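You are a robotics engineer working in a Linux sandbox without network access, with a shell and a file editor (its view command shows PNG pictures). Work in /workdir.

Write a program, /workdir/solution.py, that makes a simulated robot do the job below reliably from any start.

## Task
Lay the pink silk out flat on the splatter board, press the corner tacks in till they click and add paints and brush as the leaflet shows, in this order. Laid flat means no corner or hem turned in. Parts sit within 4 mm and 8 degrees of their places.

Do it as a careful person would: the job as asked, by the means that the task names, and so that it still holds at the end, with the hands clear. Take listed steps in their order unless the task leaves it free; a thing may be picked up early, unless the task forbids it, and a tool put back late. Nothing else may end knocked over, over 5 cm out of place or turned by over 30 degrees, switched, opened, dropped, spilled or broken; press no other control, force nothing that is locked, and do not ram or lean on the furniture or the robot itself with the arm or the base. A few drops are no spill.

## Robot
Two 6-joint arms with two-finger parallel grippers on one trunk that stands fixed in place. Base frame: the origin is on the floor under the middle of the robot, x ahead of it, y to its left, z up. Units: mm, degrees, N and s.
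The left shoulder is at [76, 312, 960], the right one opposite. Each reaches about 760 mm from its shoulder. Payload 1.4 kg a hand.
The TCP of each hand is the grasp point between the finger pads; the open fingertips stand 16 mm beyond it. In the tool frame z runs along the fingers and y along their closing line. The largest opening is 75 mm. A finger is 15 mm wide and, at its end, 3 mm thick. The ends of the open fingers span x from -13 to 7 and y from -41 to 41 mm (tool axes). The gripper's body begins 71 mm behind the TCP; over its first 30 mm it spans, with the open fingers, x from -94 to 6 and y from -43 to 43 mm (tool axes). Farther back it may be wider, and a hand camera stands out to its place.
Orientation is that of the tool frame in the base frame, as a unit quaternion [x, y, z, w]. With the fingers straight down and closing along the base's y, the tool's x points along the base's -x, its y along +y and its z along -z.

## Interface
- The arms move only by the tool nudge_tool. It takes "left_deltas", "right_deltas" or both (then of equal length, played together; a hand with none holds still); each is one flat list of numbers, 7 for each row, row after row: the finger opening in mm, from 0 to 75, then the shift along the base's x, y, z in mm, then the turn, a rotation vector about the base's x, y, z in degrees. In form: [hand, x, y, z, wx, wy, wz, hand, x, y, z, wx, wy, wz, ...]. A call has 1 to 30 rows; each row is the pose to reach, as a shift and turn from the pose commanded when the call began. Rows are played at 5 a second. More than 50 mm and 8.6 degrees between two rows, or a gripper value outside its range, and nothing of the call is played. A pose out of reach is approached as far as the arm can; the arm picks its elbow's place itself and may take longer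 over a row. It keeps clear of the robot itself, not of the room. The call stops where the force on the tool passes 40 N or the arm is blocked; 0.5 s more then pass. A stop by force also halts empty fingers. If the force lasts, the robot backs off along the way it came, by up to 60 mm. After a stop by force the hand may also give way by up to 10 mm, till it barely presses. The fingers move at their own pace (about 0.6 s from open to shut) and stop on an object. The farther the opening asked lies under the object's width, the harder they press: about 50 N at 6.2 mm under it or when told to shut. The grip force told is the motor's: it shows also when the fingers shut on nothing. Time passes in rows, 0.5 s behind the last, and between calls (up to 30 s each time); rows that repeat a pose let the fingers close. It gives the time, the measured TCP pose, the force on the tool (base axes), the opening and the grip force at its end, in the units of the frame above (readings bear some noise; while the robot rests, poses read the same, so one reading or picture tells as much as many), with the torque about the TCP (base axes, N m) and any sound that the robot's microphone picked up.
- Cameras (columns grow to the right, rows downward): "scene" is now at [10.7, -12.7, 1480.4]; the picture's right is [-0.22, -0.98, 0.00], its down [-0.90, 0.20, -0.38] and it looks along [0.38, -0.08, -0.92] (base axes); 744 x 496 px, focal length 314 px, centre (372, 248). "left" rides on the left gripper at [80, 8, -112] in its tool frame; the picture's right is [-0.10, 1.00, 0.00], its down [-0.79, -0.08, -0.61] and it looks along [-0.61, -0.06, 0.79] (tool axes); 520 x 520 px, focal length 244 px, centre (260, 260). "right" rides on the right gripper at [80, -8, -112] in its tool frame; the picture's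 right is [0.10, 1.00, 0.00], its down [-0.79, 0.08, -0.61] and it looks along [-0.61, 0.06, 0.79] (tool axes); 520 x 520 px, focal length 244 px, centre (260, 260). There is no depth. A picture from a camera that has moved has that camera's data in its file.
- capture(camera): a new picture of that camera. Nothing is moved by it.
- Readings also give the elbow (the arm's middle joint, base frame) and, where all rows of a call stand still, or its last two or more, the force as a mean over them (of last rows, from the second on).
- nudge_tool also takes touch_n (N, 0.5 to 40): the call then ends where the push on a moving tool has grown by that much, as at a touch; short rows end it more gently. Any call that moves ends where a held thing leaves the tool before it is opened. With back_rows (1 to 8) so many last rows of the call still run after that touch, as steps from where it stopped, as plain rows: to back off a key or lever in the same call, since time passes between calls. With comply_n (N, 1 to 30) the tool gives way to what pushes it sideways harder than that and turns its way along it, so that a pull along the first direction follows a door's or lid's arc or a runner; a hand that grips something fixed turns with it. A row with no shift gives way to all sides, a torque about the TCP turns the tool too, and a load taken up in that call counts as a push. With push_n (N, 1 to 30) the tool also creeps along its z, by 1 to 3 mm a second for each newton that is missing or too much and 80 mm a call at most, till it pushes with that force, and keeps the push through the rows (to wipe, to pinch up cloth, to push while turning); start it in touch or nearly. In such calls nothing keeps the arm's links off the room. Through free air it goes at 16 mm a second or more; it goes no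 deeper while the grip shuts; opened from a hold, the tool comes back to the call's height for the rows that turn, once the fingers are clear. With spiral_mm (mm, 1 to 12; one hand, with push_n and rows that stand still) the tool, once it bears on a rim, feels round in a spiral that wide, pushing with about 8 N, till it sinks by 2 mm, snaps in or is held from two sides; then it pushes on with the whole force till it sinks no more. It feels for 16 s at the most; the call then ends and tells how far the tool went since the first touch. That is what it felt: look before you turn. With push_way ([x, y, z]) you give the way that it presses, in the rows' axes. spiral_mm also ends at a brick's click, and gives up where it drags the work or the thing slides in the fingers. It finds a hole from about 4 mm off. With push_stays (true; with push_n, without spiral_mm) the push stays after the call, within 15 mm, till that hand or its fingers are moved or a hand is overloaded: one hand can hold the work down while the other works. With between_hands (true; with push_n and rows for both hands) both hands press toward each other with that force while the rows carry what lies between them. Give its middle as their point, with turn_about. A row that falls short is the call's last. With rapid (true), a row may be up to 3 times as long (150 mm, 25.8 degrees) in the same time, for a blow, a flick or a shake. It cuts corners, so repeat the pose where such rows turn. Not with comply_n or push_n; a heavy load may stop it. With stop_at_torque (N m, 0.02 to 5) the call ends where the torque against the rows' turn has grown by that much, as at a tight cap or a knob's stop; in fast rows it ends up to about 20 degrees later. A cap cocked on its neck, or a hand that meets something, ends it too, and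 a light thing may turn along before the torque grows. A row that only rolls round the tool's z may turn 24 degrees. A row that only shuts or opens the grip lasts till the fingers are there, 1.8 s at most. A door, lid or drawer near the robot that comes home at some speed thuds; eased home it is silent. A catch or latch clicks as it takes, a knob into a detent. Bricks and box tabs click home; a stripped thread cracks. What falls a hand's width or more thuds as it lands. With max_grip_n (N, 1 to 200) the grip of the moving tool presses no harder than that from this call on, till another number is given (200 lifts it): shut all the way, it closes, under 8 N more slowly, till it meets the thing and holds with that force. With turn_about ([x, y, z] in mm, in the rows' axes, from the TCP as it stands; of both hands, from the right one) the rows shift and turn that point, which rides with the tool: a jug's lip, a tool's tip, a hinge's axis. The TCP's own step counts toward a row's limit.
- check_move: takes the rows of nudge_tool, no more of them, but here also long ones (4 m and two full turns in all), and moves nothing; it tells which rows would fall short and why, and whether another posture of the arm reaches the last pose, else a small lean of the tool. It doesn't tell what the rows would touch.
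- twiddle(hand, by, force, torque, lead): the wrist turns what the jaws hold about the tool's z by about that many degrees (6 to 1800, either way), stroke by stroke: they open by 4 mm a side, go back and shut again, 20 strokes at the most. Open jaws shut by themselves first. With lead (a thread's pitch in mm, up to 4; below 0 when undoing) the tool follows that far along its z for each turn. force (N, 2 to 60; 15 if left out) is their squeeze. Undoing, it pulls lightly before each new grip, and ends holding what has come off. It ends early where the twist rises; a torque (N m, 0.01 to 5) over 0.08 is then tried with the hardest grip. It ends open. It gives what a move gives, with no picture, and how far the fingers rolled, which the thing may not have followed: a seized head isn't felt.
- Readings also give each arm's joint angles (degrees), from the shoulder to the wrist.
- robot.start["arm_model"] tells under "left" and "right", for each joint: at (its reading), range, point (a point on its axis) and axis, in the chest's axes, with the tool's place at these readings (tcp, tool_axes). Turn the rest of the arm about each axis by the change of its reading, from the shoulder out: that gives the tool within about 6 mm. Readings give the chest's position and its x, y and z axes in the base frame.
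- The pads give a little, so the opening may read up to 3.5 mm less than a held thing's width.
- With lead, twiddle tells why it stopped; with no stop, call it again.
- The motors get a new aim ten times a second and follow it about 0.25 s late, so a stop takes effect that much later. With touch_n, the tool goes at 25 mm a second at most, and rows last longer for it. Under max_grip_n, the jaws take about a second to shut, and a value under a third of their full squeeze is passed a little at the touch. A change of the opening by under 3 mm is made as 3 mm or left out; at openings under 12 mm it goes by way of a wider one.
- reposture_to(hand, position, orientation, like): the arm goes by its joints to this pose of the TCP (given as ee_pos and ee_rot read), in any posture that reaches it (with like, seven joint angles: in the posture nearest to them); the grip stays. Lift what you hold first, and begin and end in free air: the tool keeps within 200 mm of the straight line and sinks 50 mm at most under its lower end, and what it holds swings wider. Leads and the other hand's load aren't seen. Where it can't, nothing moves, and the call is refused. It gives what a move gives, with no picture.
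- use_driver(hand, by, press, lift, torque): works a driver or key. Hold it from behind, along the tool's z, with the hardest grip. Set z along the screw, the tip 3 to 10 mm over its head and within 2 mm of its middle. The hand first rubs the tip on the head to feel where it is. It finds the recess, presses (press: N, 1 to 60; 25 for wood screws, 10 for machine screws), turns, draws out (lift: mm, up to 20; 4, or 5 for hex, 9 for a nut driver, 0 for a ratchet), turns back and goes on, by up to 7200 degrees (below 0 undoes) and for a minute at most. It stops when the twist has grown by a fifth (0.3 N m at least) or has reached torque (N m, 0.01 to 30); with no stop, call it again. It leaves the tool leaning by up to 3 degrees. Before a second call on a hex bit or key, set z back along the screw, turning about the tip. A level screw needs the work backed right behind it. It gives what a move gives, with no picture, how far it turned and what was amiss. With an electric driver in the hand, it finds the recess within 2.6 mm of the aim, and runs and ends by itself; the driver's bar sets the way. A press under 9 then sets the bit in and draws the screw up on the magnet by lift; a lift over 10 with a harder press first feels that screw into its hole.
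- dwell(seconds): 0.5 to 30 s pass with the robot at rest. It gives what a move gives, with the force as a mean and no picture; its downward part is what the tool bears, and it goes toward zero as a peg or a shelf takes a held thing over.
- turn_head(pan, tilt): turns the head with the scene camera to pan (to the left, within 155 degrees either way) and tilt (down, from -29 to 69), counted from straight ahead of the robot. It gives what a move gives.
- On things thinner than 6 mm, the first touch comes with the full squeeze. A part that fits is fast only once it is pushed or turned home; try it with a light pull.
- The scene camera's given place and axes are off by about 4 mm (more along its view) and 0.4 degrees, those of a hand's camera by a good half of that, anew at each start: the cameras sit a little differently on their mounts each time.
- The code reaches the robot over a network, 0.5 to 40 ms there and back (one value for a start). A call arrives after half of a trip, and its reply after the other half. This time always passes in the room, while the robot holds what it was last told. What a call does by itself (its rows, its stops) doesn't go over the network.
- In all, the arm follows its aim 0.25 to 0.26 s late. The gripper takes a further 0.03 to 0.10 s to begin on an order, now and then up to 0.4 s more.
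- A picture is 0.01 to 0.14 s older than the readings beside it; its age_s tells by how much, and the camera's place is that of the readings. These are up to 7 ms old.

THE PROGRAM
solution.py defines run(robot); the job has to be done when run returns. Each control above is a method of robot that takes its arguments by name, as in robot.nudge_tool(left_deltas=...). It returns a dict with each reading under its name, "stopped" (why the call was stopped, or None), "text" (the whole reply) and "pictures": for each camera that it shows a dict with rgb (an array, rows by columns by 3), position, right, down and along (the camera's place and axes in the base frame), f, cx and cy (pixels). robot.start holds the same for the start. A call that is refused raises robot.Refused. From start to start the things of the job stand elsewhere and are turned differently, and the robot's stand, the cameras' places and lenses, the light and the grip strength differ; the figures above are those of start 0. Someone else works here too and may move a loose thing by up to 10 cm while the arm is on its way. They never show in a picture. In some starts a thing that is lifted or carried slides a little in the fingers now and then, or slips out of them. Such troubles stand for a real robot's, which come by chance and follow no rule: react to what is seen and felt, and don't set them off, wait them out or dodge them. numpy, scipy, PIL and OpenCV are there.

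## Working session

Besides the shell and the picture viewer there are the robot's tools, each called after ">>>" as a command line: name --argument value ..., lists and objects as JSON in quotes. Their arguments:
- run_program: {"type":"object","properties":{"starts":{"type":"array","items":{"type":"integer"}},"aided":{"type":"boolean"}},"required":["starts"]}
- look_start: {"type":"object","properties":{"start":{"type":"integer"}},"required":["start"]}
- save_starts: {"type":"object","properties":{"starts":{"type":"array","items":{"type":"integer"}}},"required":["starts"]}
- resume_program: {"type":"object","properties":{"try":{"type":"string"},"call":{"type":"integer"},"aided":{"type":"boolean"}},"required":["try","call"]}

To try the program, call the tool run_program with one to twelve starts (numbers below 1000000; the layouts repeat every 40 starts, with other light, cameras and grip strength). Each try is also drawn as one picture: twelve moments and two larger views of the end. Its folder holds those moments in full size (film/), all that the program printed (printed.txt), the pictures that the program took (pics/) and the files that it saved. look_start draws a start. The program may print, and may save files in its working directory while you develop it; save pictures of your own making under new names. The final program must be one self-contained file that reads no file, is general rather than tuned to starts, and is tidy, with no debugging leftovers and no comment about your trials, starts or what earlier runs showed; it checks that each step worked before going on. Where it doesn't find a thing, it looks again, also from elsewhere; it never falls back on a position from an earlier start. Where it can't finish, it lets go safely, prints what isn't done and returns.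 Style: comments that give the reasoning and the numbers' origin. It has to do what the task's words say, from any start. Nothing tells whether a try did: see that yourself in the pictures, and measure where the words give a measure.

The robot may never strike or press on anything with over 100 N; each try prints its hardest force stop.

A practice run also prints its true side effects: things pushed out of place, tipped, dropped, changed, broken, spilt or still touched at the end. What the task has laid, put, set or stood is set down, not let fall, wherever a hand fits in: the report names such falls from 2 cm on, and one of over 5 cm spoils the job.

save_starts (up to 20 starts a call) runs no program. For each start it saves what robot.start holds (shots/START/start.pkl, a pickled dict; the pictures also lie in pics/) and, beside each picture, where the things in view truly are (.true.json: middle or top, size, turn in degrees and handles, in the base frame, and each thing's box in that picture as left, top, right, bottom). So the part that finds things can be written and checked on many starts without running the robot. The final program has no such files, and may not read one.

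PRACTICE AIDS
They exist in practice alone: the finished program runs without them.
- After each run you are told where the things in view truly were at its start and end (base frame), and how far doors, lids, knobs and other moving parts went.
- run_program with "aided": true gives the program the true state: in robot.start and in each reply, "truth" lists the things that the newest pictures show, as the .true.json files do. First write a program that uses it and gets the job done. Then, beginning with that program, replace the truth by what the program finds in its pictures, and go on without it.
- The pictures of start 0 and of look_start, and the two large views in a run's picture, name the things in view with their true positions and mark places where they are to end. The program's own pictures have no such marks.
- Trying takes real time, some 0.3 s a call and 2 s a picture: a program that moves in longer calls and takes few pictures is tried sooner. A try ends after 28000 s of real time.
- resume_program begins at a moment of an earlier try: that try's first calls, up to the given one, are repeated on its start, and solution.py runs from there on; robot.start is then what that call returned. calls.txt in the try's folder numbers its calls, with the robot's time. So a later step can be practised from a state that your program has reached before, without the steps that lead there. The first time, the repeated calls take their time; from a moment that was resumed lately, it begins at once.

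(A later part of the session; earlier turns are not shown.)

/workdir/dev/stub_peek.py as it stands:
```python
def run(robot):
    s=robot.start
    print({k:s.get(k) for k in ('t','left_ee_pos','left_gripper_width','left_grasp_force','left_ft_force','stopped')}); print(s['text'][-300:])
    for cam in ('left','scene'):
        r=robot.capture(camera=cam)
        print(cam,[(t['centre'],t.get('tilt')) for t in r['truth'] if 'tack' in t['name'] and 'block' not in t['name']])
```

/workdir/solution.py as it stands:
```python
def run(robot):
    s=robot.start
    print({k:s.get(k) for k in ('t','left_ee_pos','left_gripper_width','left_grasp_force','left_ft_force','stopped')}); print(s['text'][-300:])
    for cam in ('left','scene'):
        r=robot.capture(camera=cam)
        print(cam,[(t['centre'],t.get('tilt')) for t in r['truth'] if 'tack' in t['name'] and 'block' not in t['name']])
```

View /workdir/v/a.png

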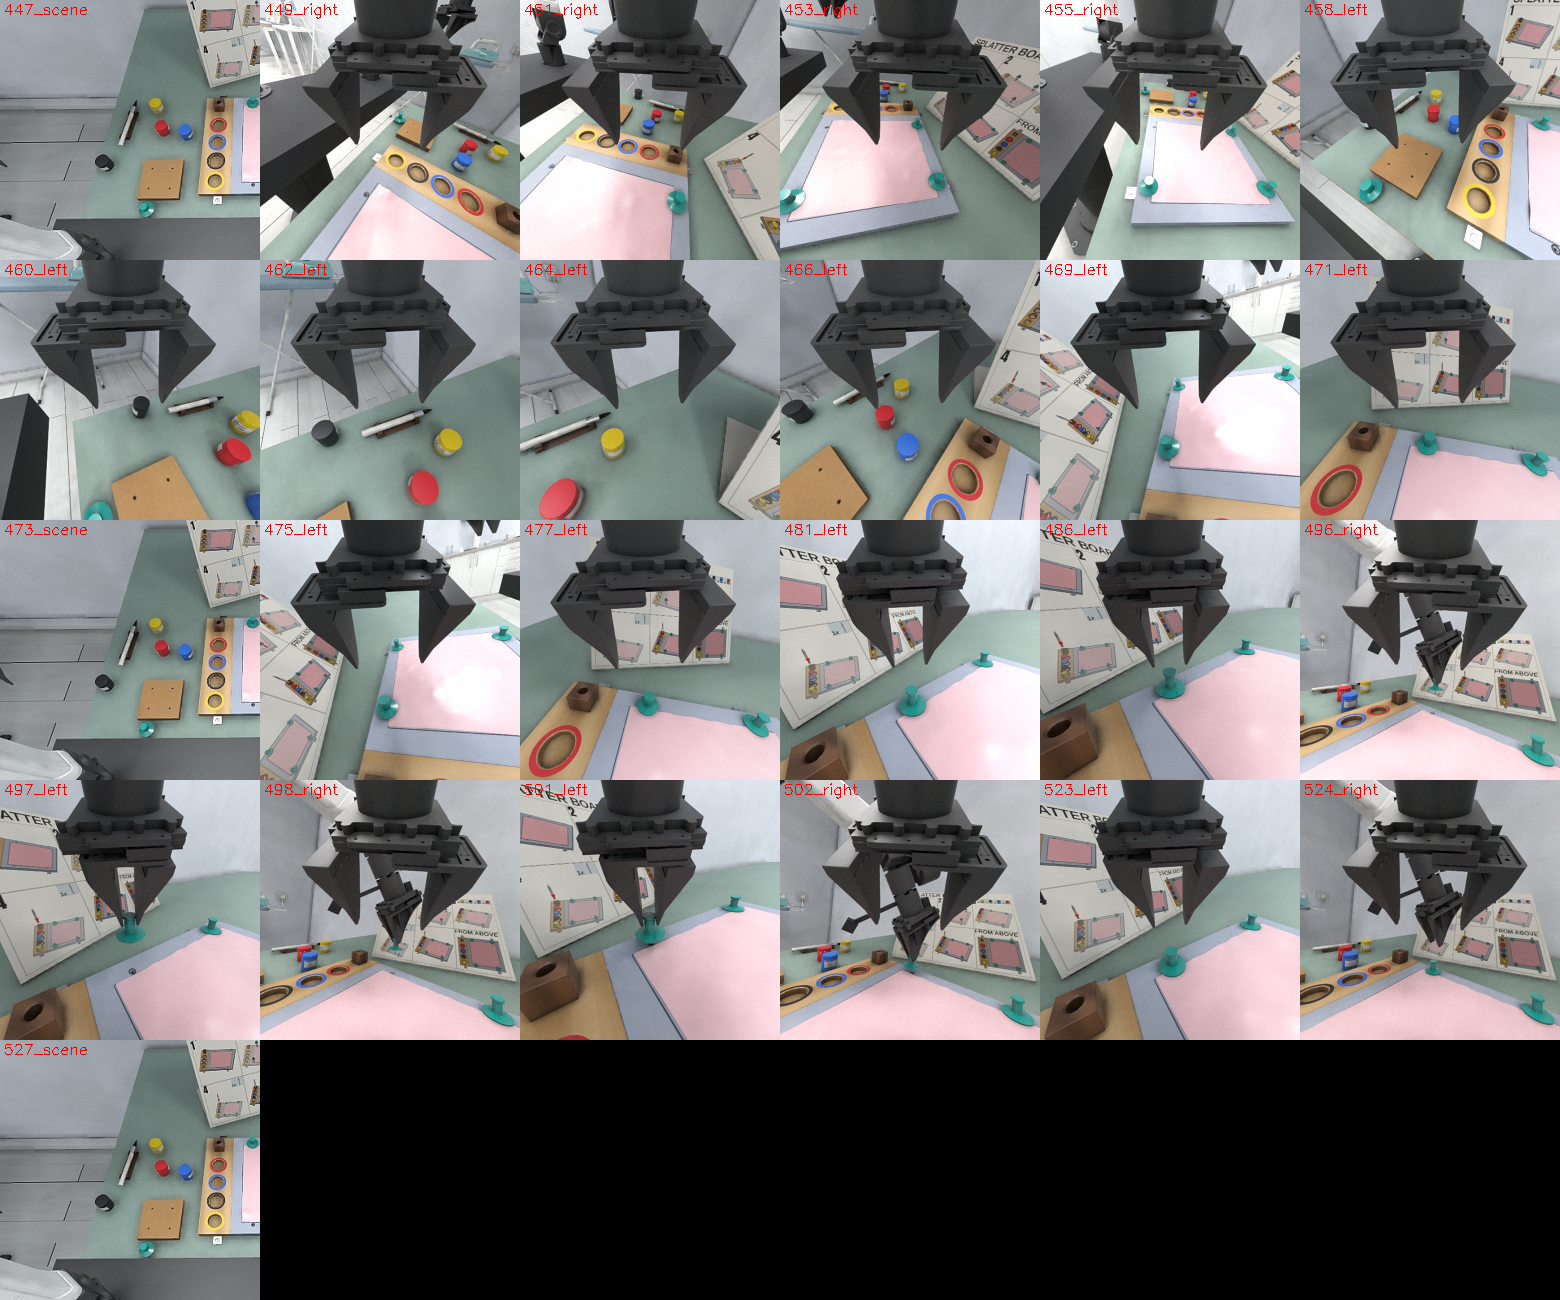

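>>> resume_program --try "069_start674" --call 212 --aided true

```text
start 674: the program ran to its end; ended at 336 s after 2 calls; force stops 0; side effects: none; picture: runs/070_start674/film.png
truly, at the start (base frame, mm): pink silk middle [363.0, -341.0, 757.0], its own corners [[389.0, -279.0, 740.0], [402.0, -408.0, 740.0], [293.0, -440.0, 740.0], [297.0, -228.0, 742.0]], 43% lying open; splatter board top [400.0, -40.0, 760.0], turned -90.0 degrees; red paint pot middle [465.0, 346.0, 760.0], turned -84.0 degrees; blue paint pot middle [453.0, 473.0, 760.0], turned -96.0 degrees; black paint pot middle [418.0, 276.0, 760.0], turned 1.0 degrees; yellow paint pot middle [513.0, 219.0, 760.0], turned -40.0 degrees; white splatter brush middle [363.0, 420.0, 754.0], turned -90.0 degrees; silk tack middle [443.0, 213.0, 757.0], turned -48.0 degrees; silk tack middle [539.0, 375.0, 759.0], turned 25.0 degrees; silk tack middle [317.0, 203.0, 766.0], turned 20.0 degrees; silk tack middle [227.0, 227.0, 759.0], turned -72.0 degrees; tack block middle [290.0, 305.0, 749.0], turned -90.0 degrees; brush rest middle [357.0, 421.0, 747.0], turned -90.0 degrees
truly, at the end (base frame, mm): pink silk middle [401.0, -41.0, 761.0], its own corners [[524.0, 83.0, 760.0], [524.0, -164.0, 760.0], [276.0, -163.0, 760.0], [278.0, 85.0, 762.0]], 100% lying open; splatter board top [400.0, -40.0, 760.0], turned -90.0 degrees; red paint pot middle [465.0, 346.0, 760.0], turned -84.0 degrees; blue paint pot middle [453.0, 473.0, 760.0], turned -96.0 degrees; black paint pot middle [418.0, 276.0, 760.0], turned 1.0 degrees; yellow paint pot middle [513.0, 219.0, 760.0], turned -40.0 degrees; white splatter brush middle [363.0, 420.0, 754.0], turned -90.0 degrees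; silk tack middle [443.0, 213.0, 757.0], turned -48.0 degrees; silk tack middle [539.0, 375.0, 759.0], turned 25.0 degrees; silk tack middle [317.0, 203.0, 766.0], turned 20.0 degrees; silk tack middle [227.0, 227.0, 759.0], turned -72.0 degrees; brush rest middle [357.0, 421.0, 747.0], turned -90.0 degrees; tack block middle [290.0, 305.0, 749.0], turned -90.0 degrees; splatter board leaflet middle [694.0, 90.0, 873.0], turned -86.0 degrees
{'t': 335.7, 'left_ee_pos': [533.3, 375.8, 780.9], 'left_gripper_width': 35.8, 'left_grasp_force': 0.0, 'left_ft_force': [-1.7, -1.0, 0.5], 'stopped': None}
orce: 42.7
right_joint angles: [-55.0, -0.5, 0.0, 99.6, 75.1, 90.3, 0.2]
right_elbow: [70.0, -314.0, 1224.0]
left joints allow a turn about the tool's z of: [120.0, -120.0]
chest position: [-0.0, 0.1, 960.0]
chest axes: [[1.0, 0.0, 0.0], [0.0, 1.0, 0.0], [0.0, 0.0, 1.0]]
head pan, tilt: [-0.1, 58.1]
left [([443.0, 213.0, 757.0], 41), ([539.0, 375.0, 759.0], 0), ([317.0, 203.0, 766.0], 5), ([227.0, 227.0, 759.0], 0)]
scene [([443.0, 213.0, 757.0], 41), ([539.0, 375.0, 759.0], 0), ([317.0, 203.0, 766.0], 5), ([227.0, 227.0, 759.0], 0)]
```

>>> resume_program --try "069_start674" --call 213 --aided true

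```text
start 674: the program ran to its end; ended at 337 s after 2 calls; force stops 0; side effects: tack is still touched; picture: runs/071_start674/film.png
truly, at the start (base frame, mm): pink silk middle [363.0, -341.0, 757.0], its own corners [[389.0, -279.0, 740.0], [402.0, -408.0, 740.0], [293.0, -440.0, 740.0], [297.0, -228.0, 742.0]], 43% lying open; splatter board top [400.0, -40.0, 760.0], turned -90.0 degrees; red paint pot middle [465.0, 346.0, 760.0], turned -84.0 degrees; blue paint pot middle [453.0, 473.0, 760.0], turned -96.0 degrees; black paint pot middle [418.0, 276.0, 760.0], turned 1.0 degrees; yellow paint pot middle [513.0, 219.0, 760.0], turned -40.0 degrees; white splatter brush middle [363.0, 420.0, 754.0], turned -90.0 degrees; silk tack middle [443.0, 213.0, 757.0], turned -48.0 degrees; silk tack middle [539.0, 375.0, 759.0], turned 25.0 degrees; silk tack middle [317.0, 203.0, 766.0], turned 20.0 degrees; silk tack middle [227.0, 227.0, 759.0], turned -72.0 degrees; tack block middle [290.0, 305.0, 749.0], turned -90.0 degrees; brush rest middle [357.0, 421.0, 747.0], turned -90.0 degrees
truly, at the end (base frame, mm): pink silk middle [401.0, -41.0, 761.0], its own corners [[524.0, 83.0, 760.0], [524.0, -164.0, 760.0], [276.0, -163.0, 760.0], [278.0, 85.0, 762.0]], 100% lying open; splatter board top [400.0, -40.0, 760.0], turned -90.0 degrees; red paint pot middle [465.0, 346.0, 760.0], turned -84.0 degrees; blue paint pot middle [453.0, 473.0, 760.0], turned -96.0 degrees; black paint pot middle [418.0, 276.0, 760.0], turned 1.0 degrees; yellow paint pot middle [513.0, 219.0, 760.0], turned -40.0 degrees; white splatter brush middle [363.0, 420.0, 754.0], turned -90.0 degrees; silk tack middle [443.0, 213.0, 757.0], turned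 -48.0 degrees; silk tack middle [540.0, 375.0, 760.0], turned 25.0 degrees; silk tack middle [317.0, 203.0, 766.0], turned 20.0 degrees; silk tack middle [227.0, 227.0, 759.0], turned -72.0 degrees; brush rest middle [357.0, 421.0, 747.0], turned -90.0 degrees; tack block middle [290.0, 305.0, 749.0], turned -90.0 degrees; splatter board leaflet middle [694.0, 90.0, 873.0], turned -86.0 degrees
{'t': 336.7, 'left_ee_pos': [534.8, 376.0, 782.2], 'left_gripper_width': 15.5, 'left_grasp_force': 56.3, 'left_ft_force': [-1.5, -1.0, 0.4], 'stopped': None}
orce: 43.5
right_joint angles: [-55.0, -0.5, 0.0, 99.6, 75.1, 90.3, 0.2]
right_elbow: [70.1, -314.0, 1224.1]
left joints allow a turn about the tool's z of: [120.0, -120.0]
chest position: [-0.0, 0.1, 960.0]
chest axes: [[1.0, 0.0, 0.0], [0.0, 1.0, 0.0], [0.0, 0.0, 1.0]]
head pan, tilt: [-0.1, 58.1]
left [([443.0, 213.0, 757.0], 41), ([540.0, 375.0, 760.0], 0), ([317.0, 203.0, 766.0], 5), ([227.0, 227.0, 759.0], 0)]
scene [([443.0, 213.0, 757.0], 41), ([540.0, 375.0, 760.0], 0), ([317.0, 203.0, 766.0], 5), ([227.0, 227.0, 759.0], 0)]
```

>>> resume_program --try "069_start674" --call 215 --aided true

```text
start 674: the program ran to its end; ended at 339 s after 2 calls; force stops 0; side effects: tack is still touched; picture: runs/072_start674/film.png
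truly, at the start (base frame, mm): pink silk middle [363.0, -341.0, 757.0], its own corners [[389.0, -279.0, 740.0], [402.0, -408.0, 740.0], [293.0, -440.0, 740.0], [297.0, -228.0, 742.0]], 43% lying open; splatter board top [400.0, -40.0, 760.0], turned -90.0 degrees; red paint pot middle [465.0, 346.0, 760.0], turned -84.0 degrees; blue paint pot middle [453.0, 473.0, 760.0], turned -96.0 degrees; black paint pot middle [418.0, 276.0, 760.0], turned 1.0 degrees; yellow paint pot middle [513.0, 219.0, 760.0], turned -40.0 degrees; white splatter brush middle [363.0, 420.0, 754.0], turned -90.0 degrees; silk tack middle [443.0, 213.0, 757.0], turned -48.0 degrees; silk tack middle [539.0, 375.0, 759.0], turned 25.0 degrees; silk tack middle [317.0, 203.0, 766.0], turned 20.0 degrees; silk tack middle [227.0, 227.0, 759.0], turned -72.0 degrees; tack block middle [290.0, 305.0, 749.0], turned -90.0 degrees; brush rest middle [357.0, 421.0, 747.0], turned -90.0 degrees
truly, at the end (base frame, mm): pink silk middle [401.0, -41.0, 761.0], its own corners [[524.0, 83.0, 760.0], [524.0, -164.0, 760.0], [276.0, -163.0, 760.0], [278.0, 85.0, 762.0]], 100% lying open; splatter board top [400.0, -40.0, 760.0], turned -90.0 degrees; red paint pot middle [465.0, 346.0, 760.0], turned -84.0 degrees; blue paint pot middle [453.0, 473.0, 760.0], turned -96.0 degrees; black paint pot middle [418.0, 276.0, 760.0], turned 1.0 degrees; yellow paint pot middle [513.0, 219.0, 760.0], turned -40.0 degrees; white splatter brush middle [363.0, 420.0, 754.0], turned -90.0 degrees; silk tack middle [443.0, 213.0, 757.0], turned -48.0 degrees; silk tack middle [538.0, 374.0, 809.0], turned 25.0 degrees; silk tack middle [317.0, 203.0, 766.0], turned 20.0 degrees; silk tack middle [227.0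, 227.0, 759.0], turned -72.0 degrees; brush rest middle [357.0, 421.0, 747.0], turned -90.0 degrees; tack block middle [290.0, 305.0, 749.0], turned -90.0 degrees; splatter board leaflet middle [694.0, 90.0, 873.0], turned -86.0 degrees
{'t': 338.9, 'left_ee_pos': [534.1, 374.2, 832.0], 'left_gripper_width': 15.5, 'left_grasp_force': 56.0, 'left_ft_force': [0.5, -0.6, -1.5], 'stopped': None}
orce: 42.7
right_joint angles: [-55.0, -0.5, 0.0, 99.6, 75.1, 90.3, 0.2]
right_elbow: [70.0, -314.0, 1224.0]
left joints allow a turn about the tool's z of: [120.0, -120.0]
chest position: [-0.0, 0.1, 960.0]
chest axes: [[1.0, 0.0, 0.0], [0.0, 1.0, 0.0], [0.0, 0.0, 1.0]]
head pan, tilt: [-0.1, 58.1]
left [([443.0, 213.0, 757.0], 41), ([538.0, 374.0, 809.0], 1), ([317.0, 203.0, 766.0], 5), ([227.0, 227.0, 759.0], 0)]
scene [([443.0, 213.0, 757.0], 41), ([538.0, 374.0, 809.0], 1), ([317.0, 203.0, 766.0], 5), ([227.0, 227.0, 759.0], 0)]
```

```bash
cd /workdir; sed -i "s/print(s\['text'\]\[-300:\])/print(s['text'][:400])/" dev/stub_peek.py; cp dev/stub_peek.py solution.py
```

```text
(no output)
```

>>> resume_program --try "069_start674" --call 216 --aided true

```text
start 674: the program ran to its end; ended at 340 s after 2 calls; force stops 0; side effects: tack is still touched; picture: runs/073_start674/film.png
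truly, at the start (base frame, mm): pink silk middle [363.0, -341.0, 757.0], its own corners [[389.0, -279.0, 740.0], [402.0, -408.0, 740.0], [293.0, -440.0, 740.0], [297.0, -228.0, 742.0]], 43% lying open; splatter board top [400.0, -40.0, 760.0], turned -90.0 degrees; red paint pot middle [465.0, 346.0, 760.0], turned -84.0 degrees; blue paint pot middle [453.0, 473.0, 760.0], turned -96.0 degrees; black paint pot middle [418.0, 276.0, 760.0], turned 1.0 degrees; yellow paint pot middle [513.0, 219.0, 760.0], turned -40.0 degrees; white splatter brush middle [363.0, 420.0, 754.0], turned -90.0 degrees; silk tack middle [443.0, 213.0, 757.0], turned -48.0 degrees; silk tack middle [539.0, 375.0, 759.0], turned 25.0 degrees; silk tack middle [317.0, 203.0, 766.0], turned 20.0 degrees; silk tack middle [227.0, 227.0, 759.0], turned -72.0 degrees; tack block middle [290.0, 305.0, 749.0], turned -90.0 degrees; brush rest middle [357.0, 421.0, 747.0], turned -90.0 degrees
truly, at the end (base frame, mm): pink silk middle [401.0, -41.0, 761.0], its own corners [[524.0, 83.0, 760.0], [524.0, -164.0, 760.0], [276.0, -163.0, 760.0], [278.0, 85.0, 762.0]], 100% lying open; splatter board top [400.0, -40.0, 760.0], turned -90.0 degrees; red paint pot middle [465.0, 346.0, 760.0], turned -84.0 degrees; blue paint pot middle [453.0, 473.0, 760.0], turned -96.0 degrees; black paint pot middle [418.0, 276.0, 760.0], turned 1.0 degrees; yellow paint pot middle [513.0, 219.0, 760.0], turned -40.0 degrees; white splatter brush middle [363.0, 420.0, 754.0], turned -90.0 degrees; silk tack middle [443.0, 213.0, 757.0], turned -48.0 degrees; silk tack middle [542.0, 375.0, 817.0], turned 25.0 degrees; silk tack middle [317.0, 203.0, 766.0], turned 20.0 degrees; silk tack middle [227.0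, 227.0, 759.0], turned -72.0 degrees; brush rest middle [357.0, 421.0, 747.0], turned -90.0 degrees; tack block middle [290.0, 305.0, 749.0], turned -90.0 degrees; splatter board leaflet middle [694.0, 90.0, 873.0], turned -86.0 degrees
{'t': 339.8, 'left_ee_pos': [537.6, 373.2, 839.3], 'left_gripper_width': 15.5, 'left_grasp_force': 56.0, 'left_ft_force': [-0.1, -0.5, -1.1], 'stopped': None}
t: 339.8
left_ee_pos: [537.6, 373.2, 839.3]
left_ee_rot: [-0.071, 0.914, 0.034, 0.399]
left_ft_force: [-0.1, -0.5, -1.1]
left_wrist_torque: [0.01, -0.03, 0.03]
left_gripper_width: 15.5
left_grasp_force: 56.0
left_joint angles: [-8.6, 27.4, 0.0, 115.6, -10.2, 90.5, 0.1]
left_elbow: [200.0, 321.0, 1194.1]
right_ee_pos: [202.8, -504.5, 1001.3]
right_ee_rot: [0.463, 0.885, -0.025, 0.044]
right_ft_forc
left [([443.0, 213.0, 757.0], 41), ([542.0, 375.0, 817.0], 1), ([317.0, 203.0, 766.0], 5), ([227.0, 227.0, 759.0], 0)]
scene [([443.0, 213.0, 757.0], 41), ([542.0, 375.0, 817.0], 1), ([317.0, 203.0, 766.0], 5), ([227.0, 227.0, 759.0], 0)]
```

>>> resume_program --try "069_start674" --call 217 --aided true

```text
start 674: the program ran to its end; ended at 341 s after 2 calls; force stops 0; side effects: none; picture: runs/074_start674/film.png
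truly, at the start (base frame, mm): pink silk middle [363.0, -341.0, 757.0], its own corners [[389.0, -279.0, 740.0], [402.0, -408.0, 740.0], [293.0, -440.0, 740.0], [297.0, -228.0, 742.0]], 43% lying open; splatter board top [400.0, -40.0, 760.0], turned -90.0 degrees; red paint pot middle [465.0, 346.0, 760.0], turned -84.0 degrees; blue paint pot middle [453.0, 473.0, 760.0], turned -96.0 degrees; black paint pot middle [418.0, 276.0, 760.0], turned 1.0 degrees; yellow paint pot middle [513.0, 219.0, 760.0], turned -40.0 degrees; white splatter brush middle [363.0, 420.0, 754.0], turned -90.0 degrees; silk tack middle [443.0, 213.0, 757.0], turned -48.0 degrees; silk tack middle [539.0, 375.0, 759.0], turned 25.0 degrees; silk tack middle [317.0, 203.0, 766.0], turned 20.0 degrees; silk tack middle [227.0, 227.0, 759.0], turned -72.0 degrees; tack block middle [290.0, 305.0, 749.0], turned -90.0 degrees; brush rest middle [357.0, 421.0, 747.0], turned -90.0 degrees
truly, at the end (base frame, mm): pink silk middle [401.0, -41.0, 761.0], its own corners [[524.0, 83.0, 760.0], [524.0, -164.0, 760.0], [276.0, -163.0, 760.0], [278.0, 85.0, 762.0]], 100% lying open; splatter board top [400.0, -40.0, 760.0], turned -90.0 degrees; red paint pot middle [465.0, 346.0, 760.0], turned -84.0 degrees; blue paint pot middle [453.0, 473.0, 760.0], turned -96.0 degrees; black paint pot middle [418.0, 276.0, 760.0], turned 1.0 degrees; yellow paint pot middle [513.0, 219.0, 760.0], turned -40.0 degrees; white splatter brush middle [363.0, 420.0, 754.0], turned -90.0 degrees; silk tack middle [443.0, 213.0, 757.0], turned -48.0 degrees; silk tack middle [543.0, 373.0, 742.0], turned 24.0 degrees; silk tack middle [317.0, 203.0, 766.0], turned 20.0 degrees; silk tack middle [227.0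, 227.0, 759.0], turned -72.0 degrees; brush rest middle [357.0, 421.0, 747.0], turned -90.0 degrees; tack block middle [290.0, 305.0, 749.0], turned -90.0 degrees; splatter board leaflet middle [694.0, 90.0, 873.0], turned -86.0 degrees
{'t': 341.1, 'left_ee_pos': [537.9, 373.1, 840.2], 'left_gripper_width': 19.5, 'left_grasp_force': 0.1, 'left_ft_force': [0.0, -0.6, -1.0], 'stopped': None}
t: 341.1
left_ee_pos: [537.9, 373.1, 840.2]
left_ee_rot: [-0.071, 0.913, 0.032, 0.4]
left_ft_force: [0.0, -0.6, -1.0]
left_mean force: [0.37, -0.06, -0.76]
left_wrist_torque: [0.0, -0.01, 0.02]
left_gripper_width: 19.5
left_grasp_force: 0.1
left_joint angles: [-8.7, 27.3, 0.0, 115.6, -10.2, 90.2, 0.1]
left_elbow: [199.1, 321.1, 1195.1]
right_ee_pos: [202.7, -504.6, 1001.0]
right_ee_rot: [0.463, 0.
left [([443.0, 213.0, 757.0], 41), ([543.0, 373.0, 742.0], 0), ([317.0, 203.0, 766.0], 5), ([227.0, 227.0, 759.0], 0)]
scene [([443.0, 213.0, 757.0], 41), ([543.0, 373.0, 742.0], 0), ([317.0, 203.0, 766.0], 5), ([227.0, 227.0, 759.0], 0)]
```

```bash
cd /workdir; cp dev/solution_069.py solution.py; cmp solution.py runs/069_start672/solution.py && echo restored; cat dev/src/55_robot.py; sed -n '/def follow/,/def settle/p' dev/src/40_arm.py
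```

```text
restored
# --------------------------------------------------------------- the robot

# Views of the board with the joints well spread, to fit an arm's errors: aim, distance, yaw, lean, roll.
CALIBRATION = (((-20, 60), 290, 0, 5, 0), ((0, 120), 260, 25, 20, -40), ((-40, 0), 240, -30, 15, 50),
               ((20, 60), 250, 0, 40, 0), ((-60, 100), 240, -60, 25, 20), ((-60, -40), 240, 60, 25, -20))


class Robot:
    """Both arms and the head, looking and moving about the room."""

    def __init__(self, robot):
        self.link = Link(robot)
        self.left, self.right = self.arms = [Arm(self.link, name) for name in HANDS]
        self.head = self.head_gain = self.room = None

    def find_board(self):
        for arm in self.arms:
            arm.follow(joint_line(arm.q, PARKED[arm.name]))
        for pan, tilt in ((0, 58), (-20, 52), (20, 52)):
            self.link.call("turn_head", pan=pan, tilt=tilt)
            view = View(self.link.picture("scene"))
            p, R = view.p, view.R
            origin, axes = search_board(view)
            view.p, view.R = axes.T @ (p - origin), axes.T @ R
            if track_board(view, np.diag([40, 40, 30, 0.3, 0.3, 4.0]) ** 2):
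                break
        else:
            raise Trouble("the splatter board is not to be seen")
        self.head = (view.p, view.R)
        axes = rot("z", rotvec(view.R @ R.T)[2])
        for arm in self.arms:
            arm.base, arm.axes = view.p + axes @ (arm.base - p), axes
        self.room = Room(self.arms)
        self.room.chart([self.overview()])

    def calibrate(self, arm):
        for aim, distance, yaw, lean, roll in CALIBRATION:
            self.look_at(arm, vec(*aim, 0), distance, arm.side * yaw, lean, arm.side * roll)
        if len(arm.sightings) < 3:
            raise Trouble(f"the {arm.name} hand's camera does not find the board")
        arm.calibrated = True

    def overview(self):
        view = View(self.link.picture("scene"), *self.head)
        self.room.mask(view)
        view.balance(self.head_gain)
        self.head_gain = view.gain
        return view

    def look(self, arm):
        parts = self.room.loose + self.room.placed + [a.held.moved(*a.pose()) for a in self.arms if a.held]
        view = arm.look([self.room.holder.corners()] + [part.solid().corners() for part in parts])
        self.room.mask(view, arm)
        return view

    def look_at(self, arm, aim, distance, *posture):
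        """A list with the view, or an empty one if the hand can't get there."""
        arm.opening = WIDE_OPEN
        for q in self.room.viewpoints(arm, aim, distance, *posture)[:60:20]:
            with suppress(Trouble):
                self.travel(arm, q)
                return [self.look(arm)]
        return []

    def travel(self, arm, q, ignore=None):
        for _ in range(2):
            if arm.follow(self.room.route(arm, q, ignore)):
                return
        raise Trouble(f"the {arm.name} arm was stopped on its way")

    def press_on(self, arm, spot, R, opening, force):
        """Set the fingertips down on this spot and bear on it with so many newtons."""
        p, arm.opening = spot - R @ TIP, opening
        self.travel(arm, arm.joints(p + HOVER * UP, R))
        self.look(arm)  # tells the arm where exactly it is
        arm.move(p + 8 * UP, R, step=15)
        arm.settle(p + 5 * UP, R, 1.5)
        arm.touching, arm.push = True, -force * UP
        arm.move(p + UP, R, step=1.5)

    def ease(self, arm):
        """Take the push off without moving the part."""
        p, R = arm.pose()
        # The readings sink by 0.15 mm for each newton while the hand stays where it is.
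        rows, arm.push = np.tile(arm.joints(p - 0.15 * arm.push, R), (2 + int(norm(arm.push) / 4), 1)), 0 * UP
        arm.follow(rows)

    def lift(self, arm):
        """Take the hand off what it touches."""
        self.ease(arm)
        arm.move(arm.pose()[0] + 15 * UP, step=6)
        arm.touching = False
        # Drawing back a little as it rises keeps a stretched arm within its reach.
        back = heading(bearing(arm.base - arm.pose()[0])) * (arm.q[2] < 50)
        arm.move(arm.pose()[0] + 35 * UP + 12 * back)

    def withdraw(self):
        """After a mishap: open the empty hands that are down at the work and lift them off it."""
        for arm in self.arms:
            with suppress(Trouble):
                if arm.pose()[0][2] < 100 and not arm.held:
                    self.ease(arm)
                    arm.grip(min(arm.width + GAPE, WIDE_OPEN))
                    self.lift(arm)

    def park(self, arm):
        if abs(arm.q - PARKED[arm.name]).max() > 3:
            self.travel(arm, PARKED[arm.name])


    def follow(self, path):
        if joint_room(path).min() < min(0.0, joint_room(self.q)) - 3:
            raise Trouble(f"out of the {self.name} arm's reach")
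        return self.link.play({self: path})

    def move(self, p, R=None, step=30.0):
        for _ in range(5):
            if self.follow(self.line(p, R, step)):
                return
            # Reported blocked with no more force than friction gives, it has met nothing and may go on.
            if "blocked" not in (self.link.reply["stopped"] or "") or norm(self.force) > 10:
                break
            if norm(self.pose()[0] - p) < 8:
                return
        raise Trouble(f"the {self.name} arm was stopped")

    def settle(self, p, R, within=0.7):
```

```bash
cd /workdir; sed -n '/^class Link/,/^class Arm/p' dev/src/40_arm.py; sed -n '/def objection/,/^    def [a-z]*(self.*$/p' dev/src/40_arm.py; sed -n '/def grip/,$p' dev/src/40_arm.py | head -60
```

```text
class Link:
    """The robot, with its newest readings."""

    def __init__(self, robot):
        self.robot = robot
        self.reply = robot.start
        self.clicks = 0

    def call(self, name, **arguments):
        try:
            self.reply = getattr(self.robot, name)(**arguments)
        except self.robot.Refused as refusal:
            raise Trouble(f"{name} was refused: {refusal}") from refusal
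        self.clicks += any(sound in self.reply["text"].partition("heard")[2] for sound in ("snap", "click"))
        return self.reply

    def picture(self, camera):
        return self.robot.capture(camera=camera)["pictures"][camera]

    def play(self, paths):
        """Run paths {arm: joint rows} of equal length together. True if nothing cut them short."""
        commands = np.array([arm.commands(path) for arm, path in paths.items()])
        # nudge_tool takes rows of up to 50 mm and 8.6 degrees; longer ones are split.
        p, R = forward(commands)
        turned = norm(rotvec((R[:, 1:] @ inverse(R[:, :-1])).reshape(-1, 3, 3))).reshape(len(paths), -1)
        splits = np.maximum(norm(np.diff(p, axis=1)) / 48, turned / 8.2).max(0).astype(int) + 1
        rows = np.concatenate([np.linspace(commands[:, k], commands[:, k + 1], count + 1)[1:]
                               for k, count in enumerate(splits)])
        for batch in np.array_split(rows, (len(rows) + 29) // 30):
            orders = {arm.name + "_deltas": arm.deltas(batch[:, k]) for k, arm in enumerate(paths)}
            reply = self.call("nudge_tool", **orders)
            whole = not reply["stopped"] and "out of reach" not in reply["text"]
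            for arm, command in zip(paths, batch[-1]):
                arm.command, arm.pushed = command, arm.push
                arm.take_note(whole)
            if not whole:
                return False
        return True


class Arm:
    def objection(self, p, R):
        """Why the robot's own guard would not let the hand come down to this pose; empty if it would."""
        above, goal = self.joints(np.array([p + 50 * away(R), p]), R)
        rows = self.deltas(np.vstack([np.linspace(self.command, above, 9)[1:], goal]))
        text = self.link.robot.check_move(**{self.name + "_deltas": rows})["text"]
        # The rows that fall short are listed before the reason. Only the last two matter.
        return text if {"8", "9"} & set(text.split("(")[0]) else ""

    def follow(self, path):
    def grip(self, opening):
        """Work the fingers while the arm keeps its command."""
        self.opening, row = opening, [float(opening)] + [0.0] * 6
        if self.link.call("nudge_tool", **{self.name + "_deltas": row})["stopped"]:
            self.take_note(False)
        self.q = self.read_joints()
```

```bash
cd /workdir; grep -h -B2 -A4 -i "not properly in the fingers" runs/06[0-9]_*/out.txt runs/05[5-9]_*/out.txt | cut -c1-240 | head -70
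```

```text
[470 685s] gripped 34.5 [ 2.6 -0.8  1. ] <black pot [ 30.7 323.1  -1.1] tilt 0@150 q0.78 err [-0.3  1.1 -2.1] t0>
  [474] stopped in row 5 (left hand): the held thing left the tool; the commanded pose is now the measured one heard: thud|stopped in row 5 (left hand): the held thing left the tool; the commanded pose is now the measured one
[475 691s] TROUBLE the black pot is not properly in the fingers
[501 730s] seated <tack [130.7 -94.9   7.8] tilt 1@-170 q0.97 err [-0.3  0.1 -0.2] t0>
[501 730s] seated <tack [-131.   -95.     7.3] tilt 0@-59 q0.80 err [ 0.   0.  -0.7] t0>
[501 730s] seated <tack [130.9  94.9   7.7] tilt 1@-116 q0.95 err [-0.1 -0.1 -0.3] t0>
[501 730s] seated <tack [-131.    94.9    7.4] tilt 1@-70 q0.85 err [ 0.  -0.1 -0.6] t0>
--
[537 786s] gripped 34.8 [-0.5  0.1 -0.4] <black pot [  9.  396.7  -0.3] tilt 0@-124 q0.83 err [ 1.   0.7 -0.3] t0>
  [541] stopped in row 1 (left hand): the held thing left the tool; the commanded pose is now the measured one stopped in row 1 (left hand): the held thing left the tool; the commanded pose is now the measured one
[542 792s] TROUBLE the black pot is not properly in the fingers
[568 832s] seated <tack [130.8 -94.8   7.7] tilt 1@123 q0.99 err [-0.2  0.2 -0.3] t0>
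[568 832s] seated <tack [-131.   -94.9    7.3] tilt 1@104 q0.90 err [ 0.   0.1 -0.7] t0>
[568 832s] seated <tack [130.8  95.1   7.7] tilt 0@-142 q0.97 err [-0.2  0.1 -0.3] t0>
[568 832s] seated <tack [-131.    95.1    7.5] tilt 1@104 q0.92 err [ 0.   0.1 -0.5] t0>
--
[527 760s] gripped 35.0 [-0.3 -0.1 -1. ] <black pot [ 29.7 306.8  -1.2] tilt 0@164 q0.82 err [ 0.7 -0.2 -1.2] t0>
[530 762s] INJECT 0 10 <black pot [ 29.6 307.   49.8] tilt 1@176 q0.00 err [-0.4 -0.  -1.2] t0>
[533 766s] TROUBLE the black pot is not properly in the fingers
[559 805s] seated <tack [130.7 -94.7   7.9] tilt 1@125 q0.95 err [-0.3  0.3 -0.1] t0>
[559 805s] seated <tack [-131.1  -94.7    7.1] tilt 2@115 q0.87 err [-0.1  0.3 -0.9] t0>
[559 805s] seated <tack [130.5  95.2   8.1] tilt 0@-122 q0.99 err [-0.5  0.2  0.1] t0>
[559 805s] seated <tack [-131.1   95.3    7.5] tilt 1@85 q0.92 err [-0.1  0.3 -0.5] t0>
--
[629 909s] gripped 34.8 [1.3 0.9 0.3] <yellow pot [ 99.3 356.4  -0.5] tilt 1@-142 q0.86 err [ 0.3 -1.6 -0.5] t0>
[632 912s] INJECT 0 14 <yellow pot [ 96.6 355.4  47.5] tilt 1@-145 q0.00 err [ 0.6 -1.6 -0.5] t0>
[635 917s] TROUBLE the yellow pot is not properly in the fingers
[661 954s] seated <tack [130.7 -94.9   7.8] tilt 0@-171 q0.96 err [-0.3  0.1 -0.2] t0>
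[661 954s] seated <tack [-131.1  -95.     7.2] tilt 1@-145 q0.91 err [-0.1  0.  -0.8] t0>
[661 954s] seated <tack [130.9  94.9   7.6] tilt 0@-168 q1.00 err [-0.1 -0.1 -0.4] t0>
[661 954s] seated <tack [-130.9   95.     7.1] tilt 1@-114 q0.88 err [ 0.1 -0.  -0.9] t0>
--
[240 367s] gripped 15.4 [ 1.3  0.2 -0.1] <tack [-65.2 268.3  -0.2] tilt 2@105 q0.90 err [-0.2  1.3 -0.2] t2>
[244 371s] INJECT 5 14 <tack [-35.5 138.4  60.7] tilt 2@-55 q0.00 err [-0.5  2.4 -0.3] t4>
[247 375s] TROUBLE the tack is not properly in the fingers
[274 418s] seated <tack [130.8 -95.    7.8] tilt 1@-151 q1.00 err [-0.2  0.  -0.2] t0>
[279 431s] seated <tack [-131.  -95.    9.] tilt 0@0 q0.00 err [-133. -205.   -7.] t113>
[279 431s] seated <tack [-131.  -95.    9.] tilt 0@0 q0.00 err [-133. -205.   -7.] t113>
[279 431s] seat checked tack 2 False
--
[496 733s] gripped 35.0 [ 0.1  0.3 -1.5] <red pot [ 55.8 338.9  -0.8] tilt 0@38 q0.72 err [ 0.8 -0.1 -0.8] t0>
[500 736s] INJECT 2 7 <red pot [ 62.7 299.   58.4] tilt 1@4 q0.00 err [ 0.7  2.  -0.6] t0>
[503 740s] TROUBLE the red pot is not properly in the fingers
[529 779s] seated <tack [130.7 -94.5   8.2] tilt 1@152 q1.00 err [-0.3  0.5  0.2] t0>
[529 779s] seated <tack [-130.9  -94.7    7.6] tilt 1@93 q0.85 err [ 0.1  0.3 -0.4] t0>
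[529 779s] seated <tack [130.8  95.2   7.7] tilt 0@-174 q0.98 err [-0.2  0.2 -0.3] t0>
[529 779s] seated <tack [-131.    95.2    7.7] tilt 1@86 q0.90 err [-0.   0.2 -0.3] t0>
--
[908 1360s] gripped 35.0 [-0.2  0.2  1.4] <black pot [-123.4  491.6   -0.3] tilt 0@130 q0.69 err [ 0.6  1.6 -1.3] t0>
[911 1362s] INJECT 0 12 <black pot [-121.8  491.7   48.3] tilt 0@160 q0.00 err [ 0.2  0.7 -0.7] t0>
[914 1368s] TROUBLE the black pot is not properly in the fingers
[940 1406s] seated <tack [130.9 -94.7   7.7] tilt 1@164 q0.99 err [-0.1  0.3 -0.3] t0>
[940 1406s] seated <tack [-131.   -94.9    7.7] tilt 1@111 q0.93 err [-0.   0.1 -0.3] t0>
[940 1406s] seated <tack [130.8  95.    7.7] tilt 0@68 q0.98 err [-0.2 -0.  -0.3] t0>
[940 1406s] seated <tack [-130.9   94.9    7.2] tilt 1@-92 q0.85 err [ 0.1 -0.1 -0.8] t0>
--
[451 682s] gripped 34.8 [-0.1  0.9  2. ] <red pot [102.1 348.4  -1.2] tilt 0@-108 q0.93 err [ 0.1 -0.6 -3.2] t0>
[455 686s] INJECT 1 7 <red pot [ 98.5 331.3  48.3] tilt 0@-66 q0.00 err [ 0.5 -0.7 -2.7] t0>
[458 689s] TROUBLE the red pot is not properly in the fingers
[484 730s] seated <tack [130.7 -95.2   7.9] tilt 1@-149 q0.95 err [-0.3 -0.2 -0.1] t0>
[484 730s] seated <tack [-130.9  -95.1    7.4] tilt 0@-19 q0.77 err [ 0.1 -0.1 -0.6] t0>
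[484 730s] seated <tack [130.6  94.5   8. ] tilt 1@-106 q0.98 err [-0.4 -0.5 -0. ] t0>
[484 730s] seated <tack [-131.    94.9    7.4] tilt 1@-55 q0.85 err [-0.  -0.1 -0.6] t0>
--
[680 998s] gripped 34.8 [ 0.4  0.  -0.3] <yellow pot [265.  346.3  -2.6] tilt 1@-34 q0.96 err [ 1.   0.3 -2.6] t0>
[683 1000s] INJECT 0 19 <yellow pot [264.3 346.2  48.2] tilt 0@-7 q0.00 err [ 0.3  0.2 -2.8] t1>
[686 1007s] TROUBLE the yellow pot is not properly in the fingers
[712 1045s] seated <tack [131.4 -94.8   7.3] tilt 1@-150 q0.97 err [ 0.4  0.2 -0.7] t0>
[712 1045s] seated <tack [-131.4  -95.4    8.2] tilt 2@-137 q0.88 err [-0.4 -0.4  0.2] t0>
[712 1045s] seated <tack [130.9  95.    7.8] tilt 0@150 q0.98 err [-0.1 -0.  -0.2] t0>
```

```bash
cd /workdir; cmp solution.py runs/069_start683/solution.py && cmp solution.py dev/solution_069.py && echo "identical to the tested file"; python3 -c "import solution; print(solution.run)"; grep -n -i "open(\|pickle\|truth\|log(\|show(\|trial\|practice\|start [0-9]" solution.py; grep -n "print(" solution.py; head -14 solution.py
```

```text
identical to the tested file
<function run at 0x7f638d845a80>
2265:        print("The splatter board is set up.")
2268:        print(f"Stopped, as {trouble}. Not done: {', '.join(undone) or 'the last check'}.")
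"""Set up the splatter board: silk, tacks, paints and brush, in that order.

All places are in the board's frame: origin in the middle of the drawn square,
x away from the robot, y toward the wooden strip, z up. Units: mm, degrees, N.
"""
from contextlib import suppress
from copy import copy

import cv2
import numpy as np
from scipy.spatial.distance import cdist
from scipy.spatial.transform import Rotation

UP = np.array([0.0, 0.0, 1.0])
```

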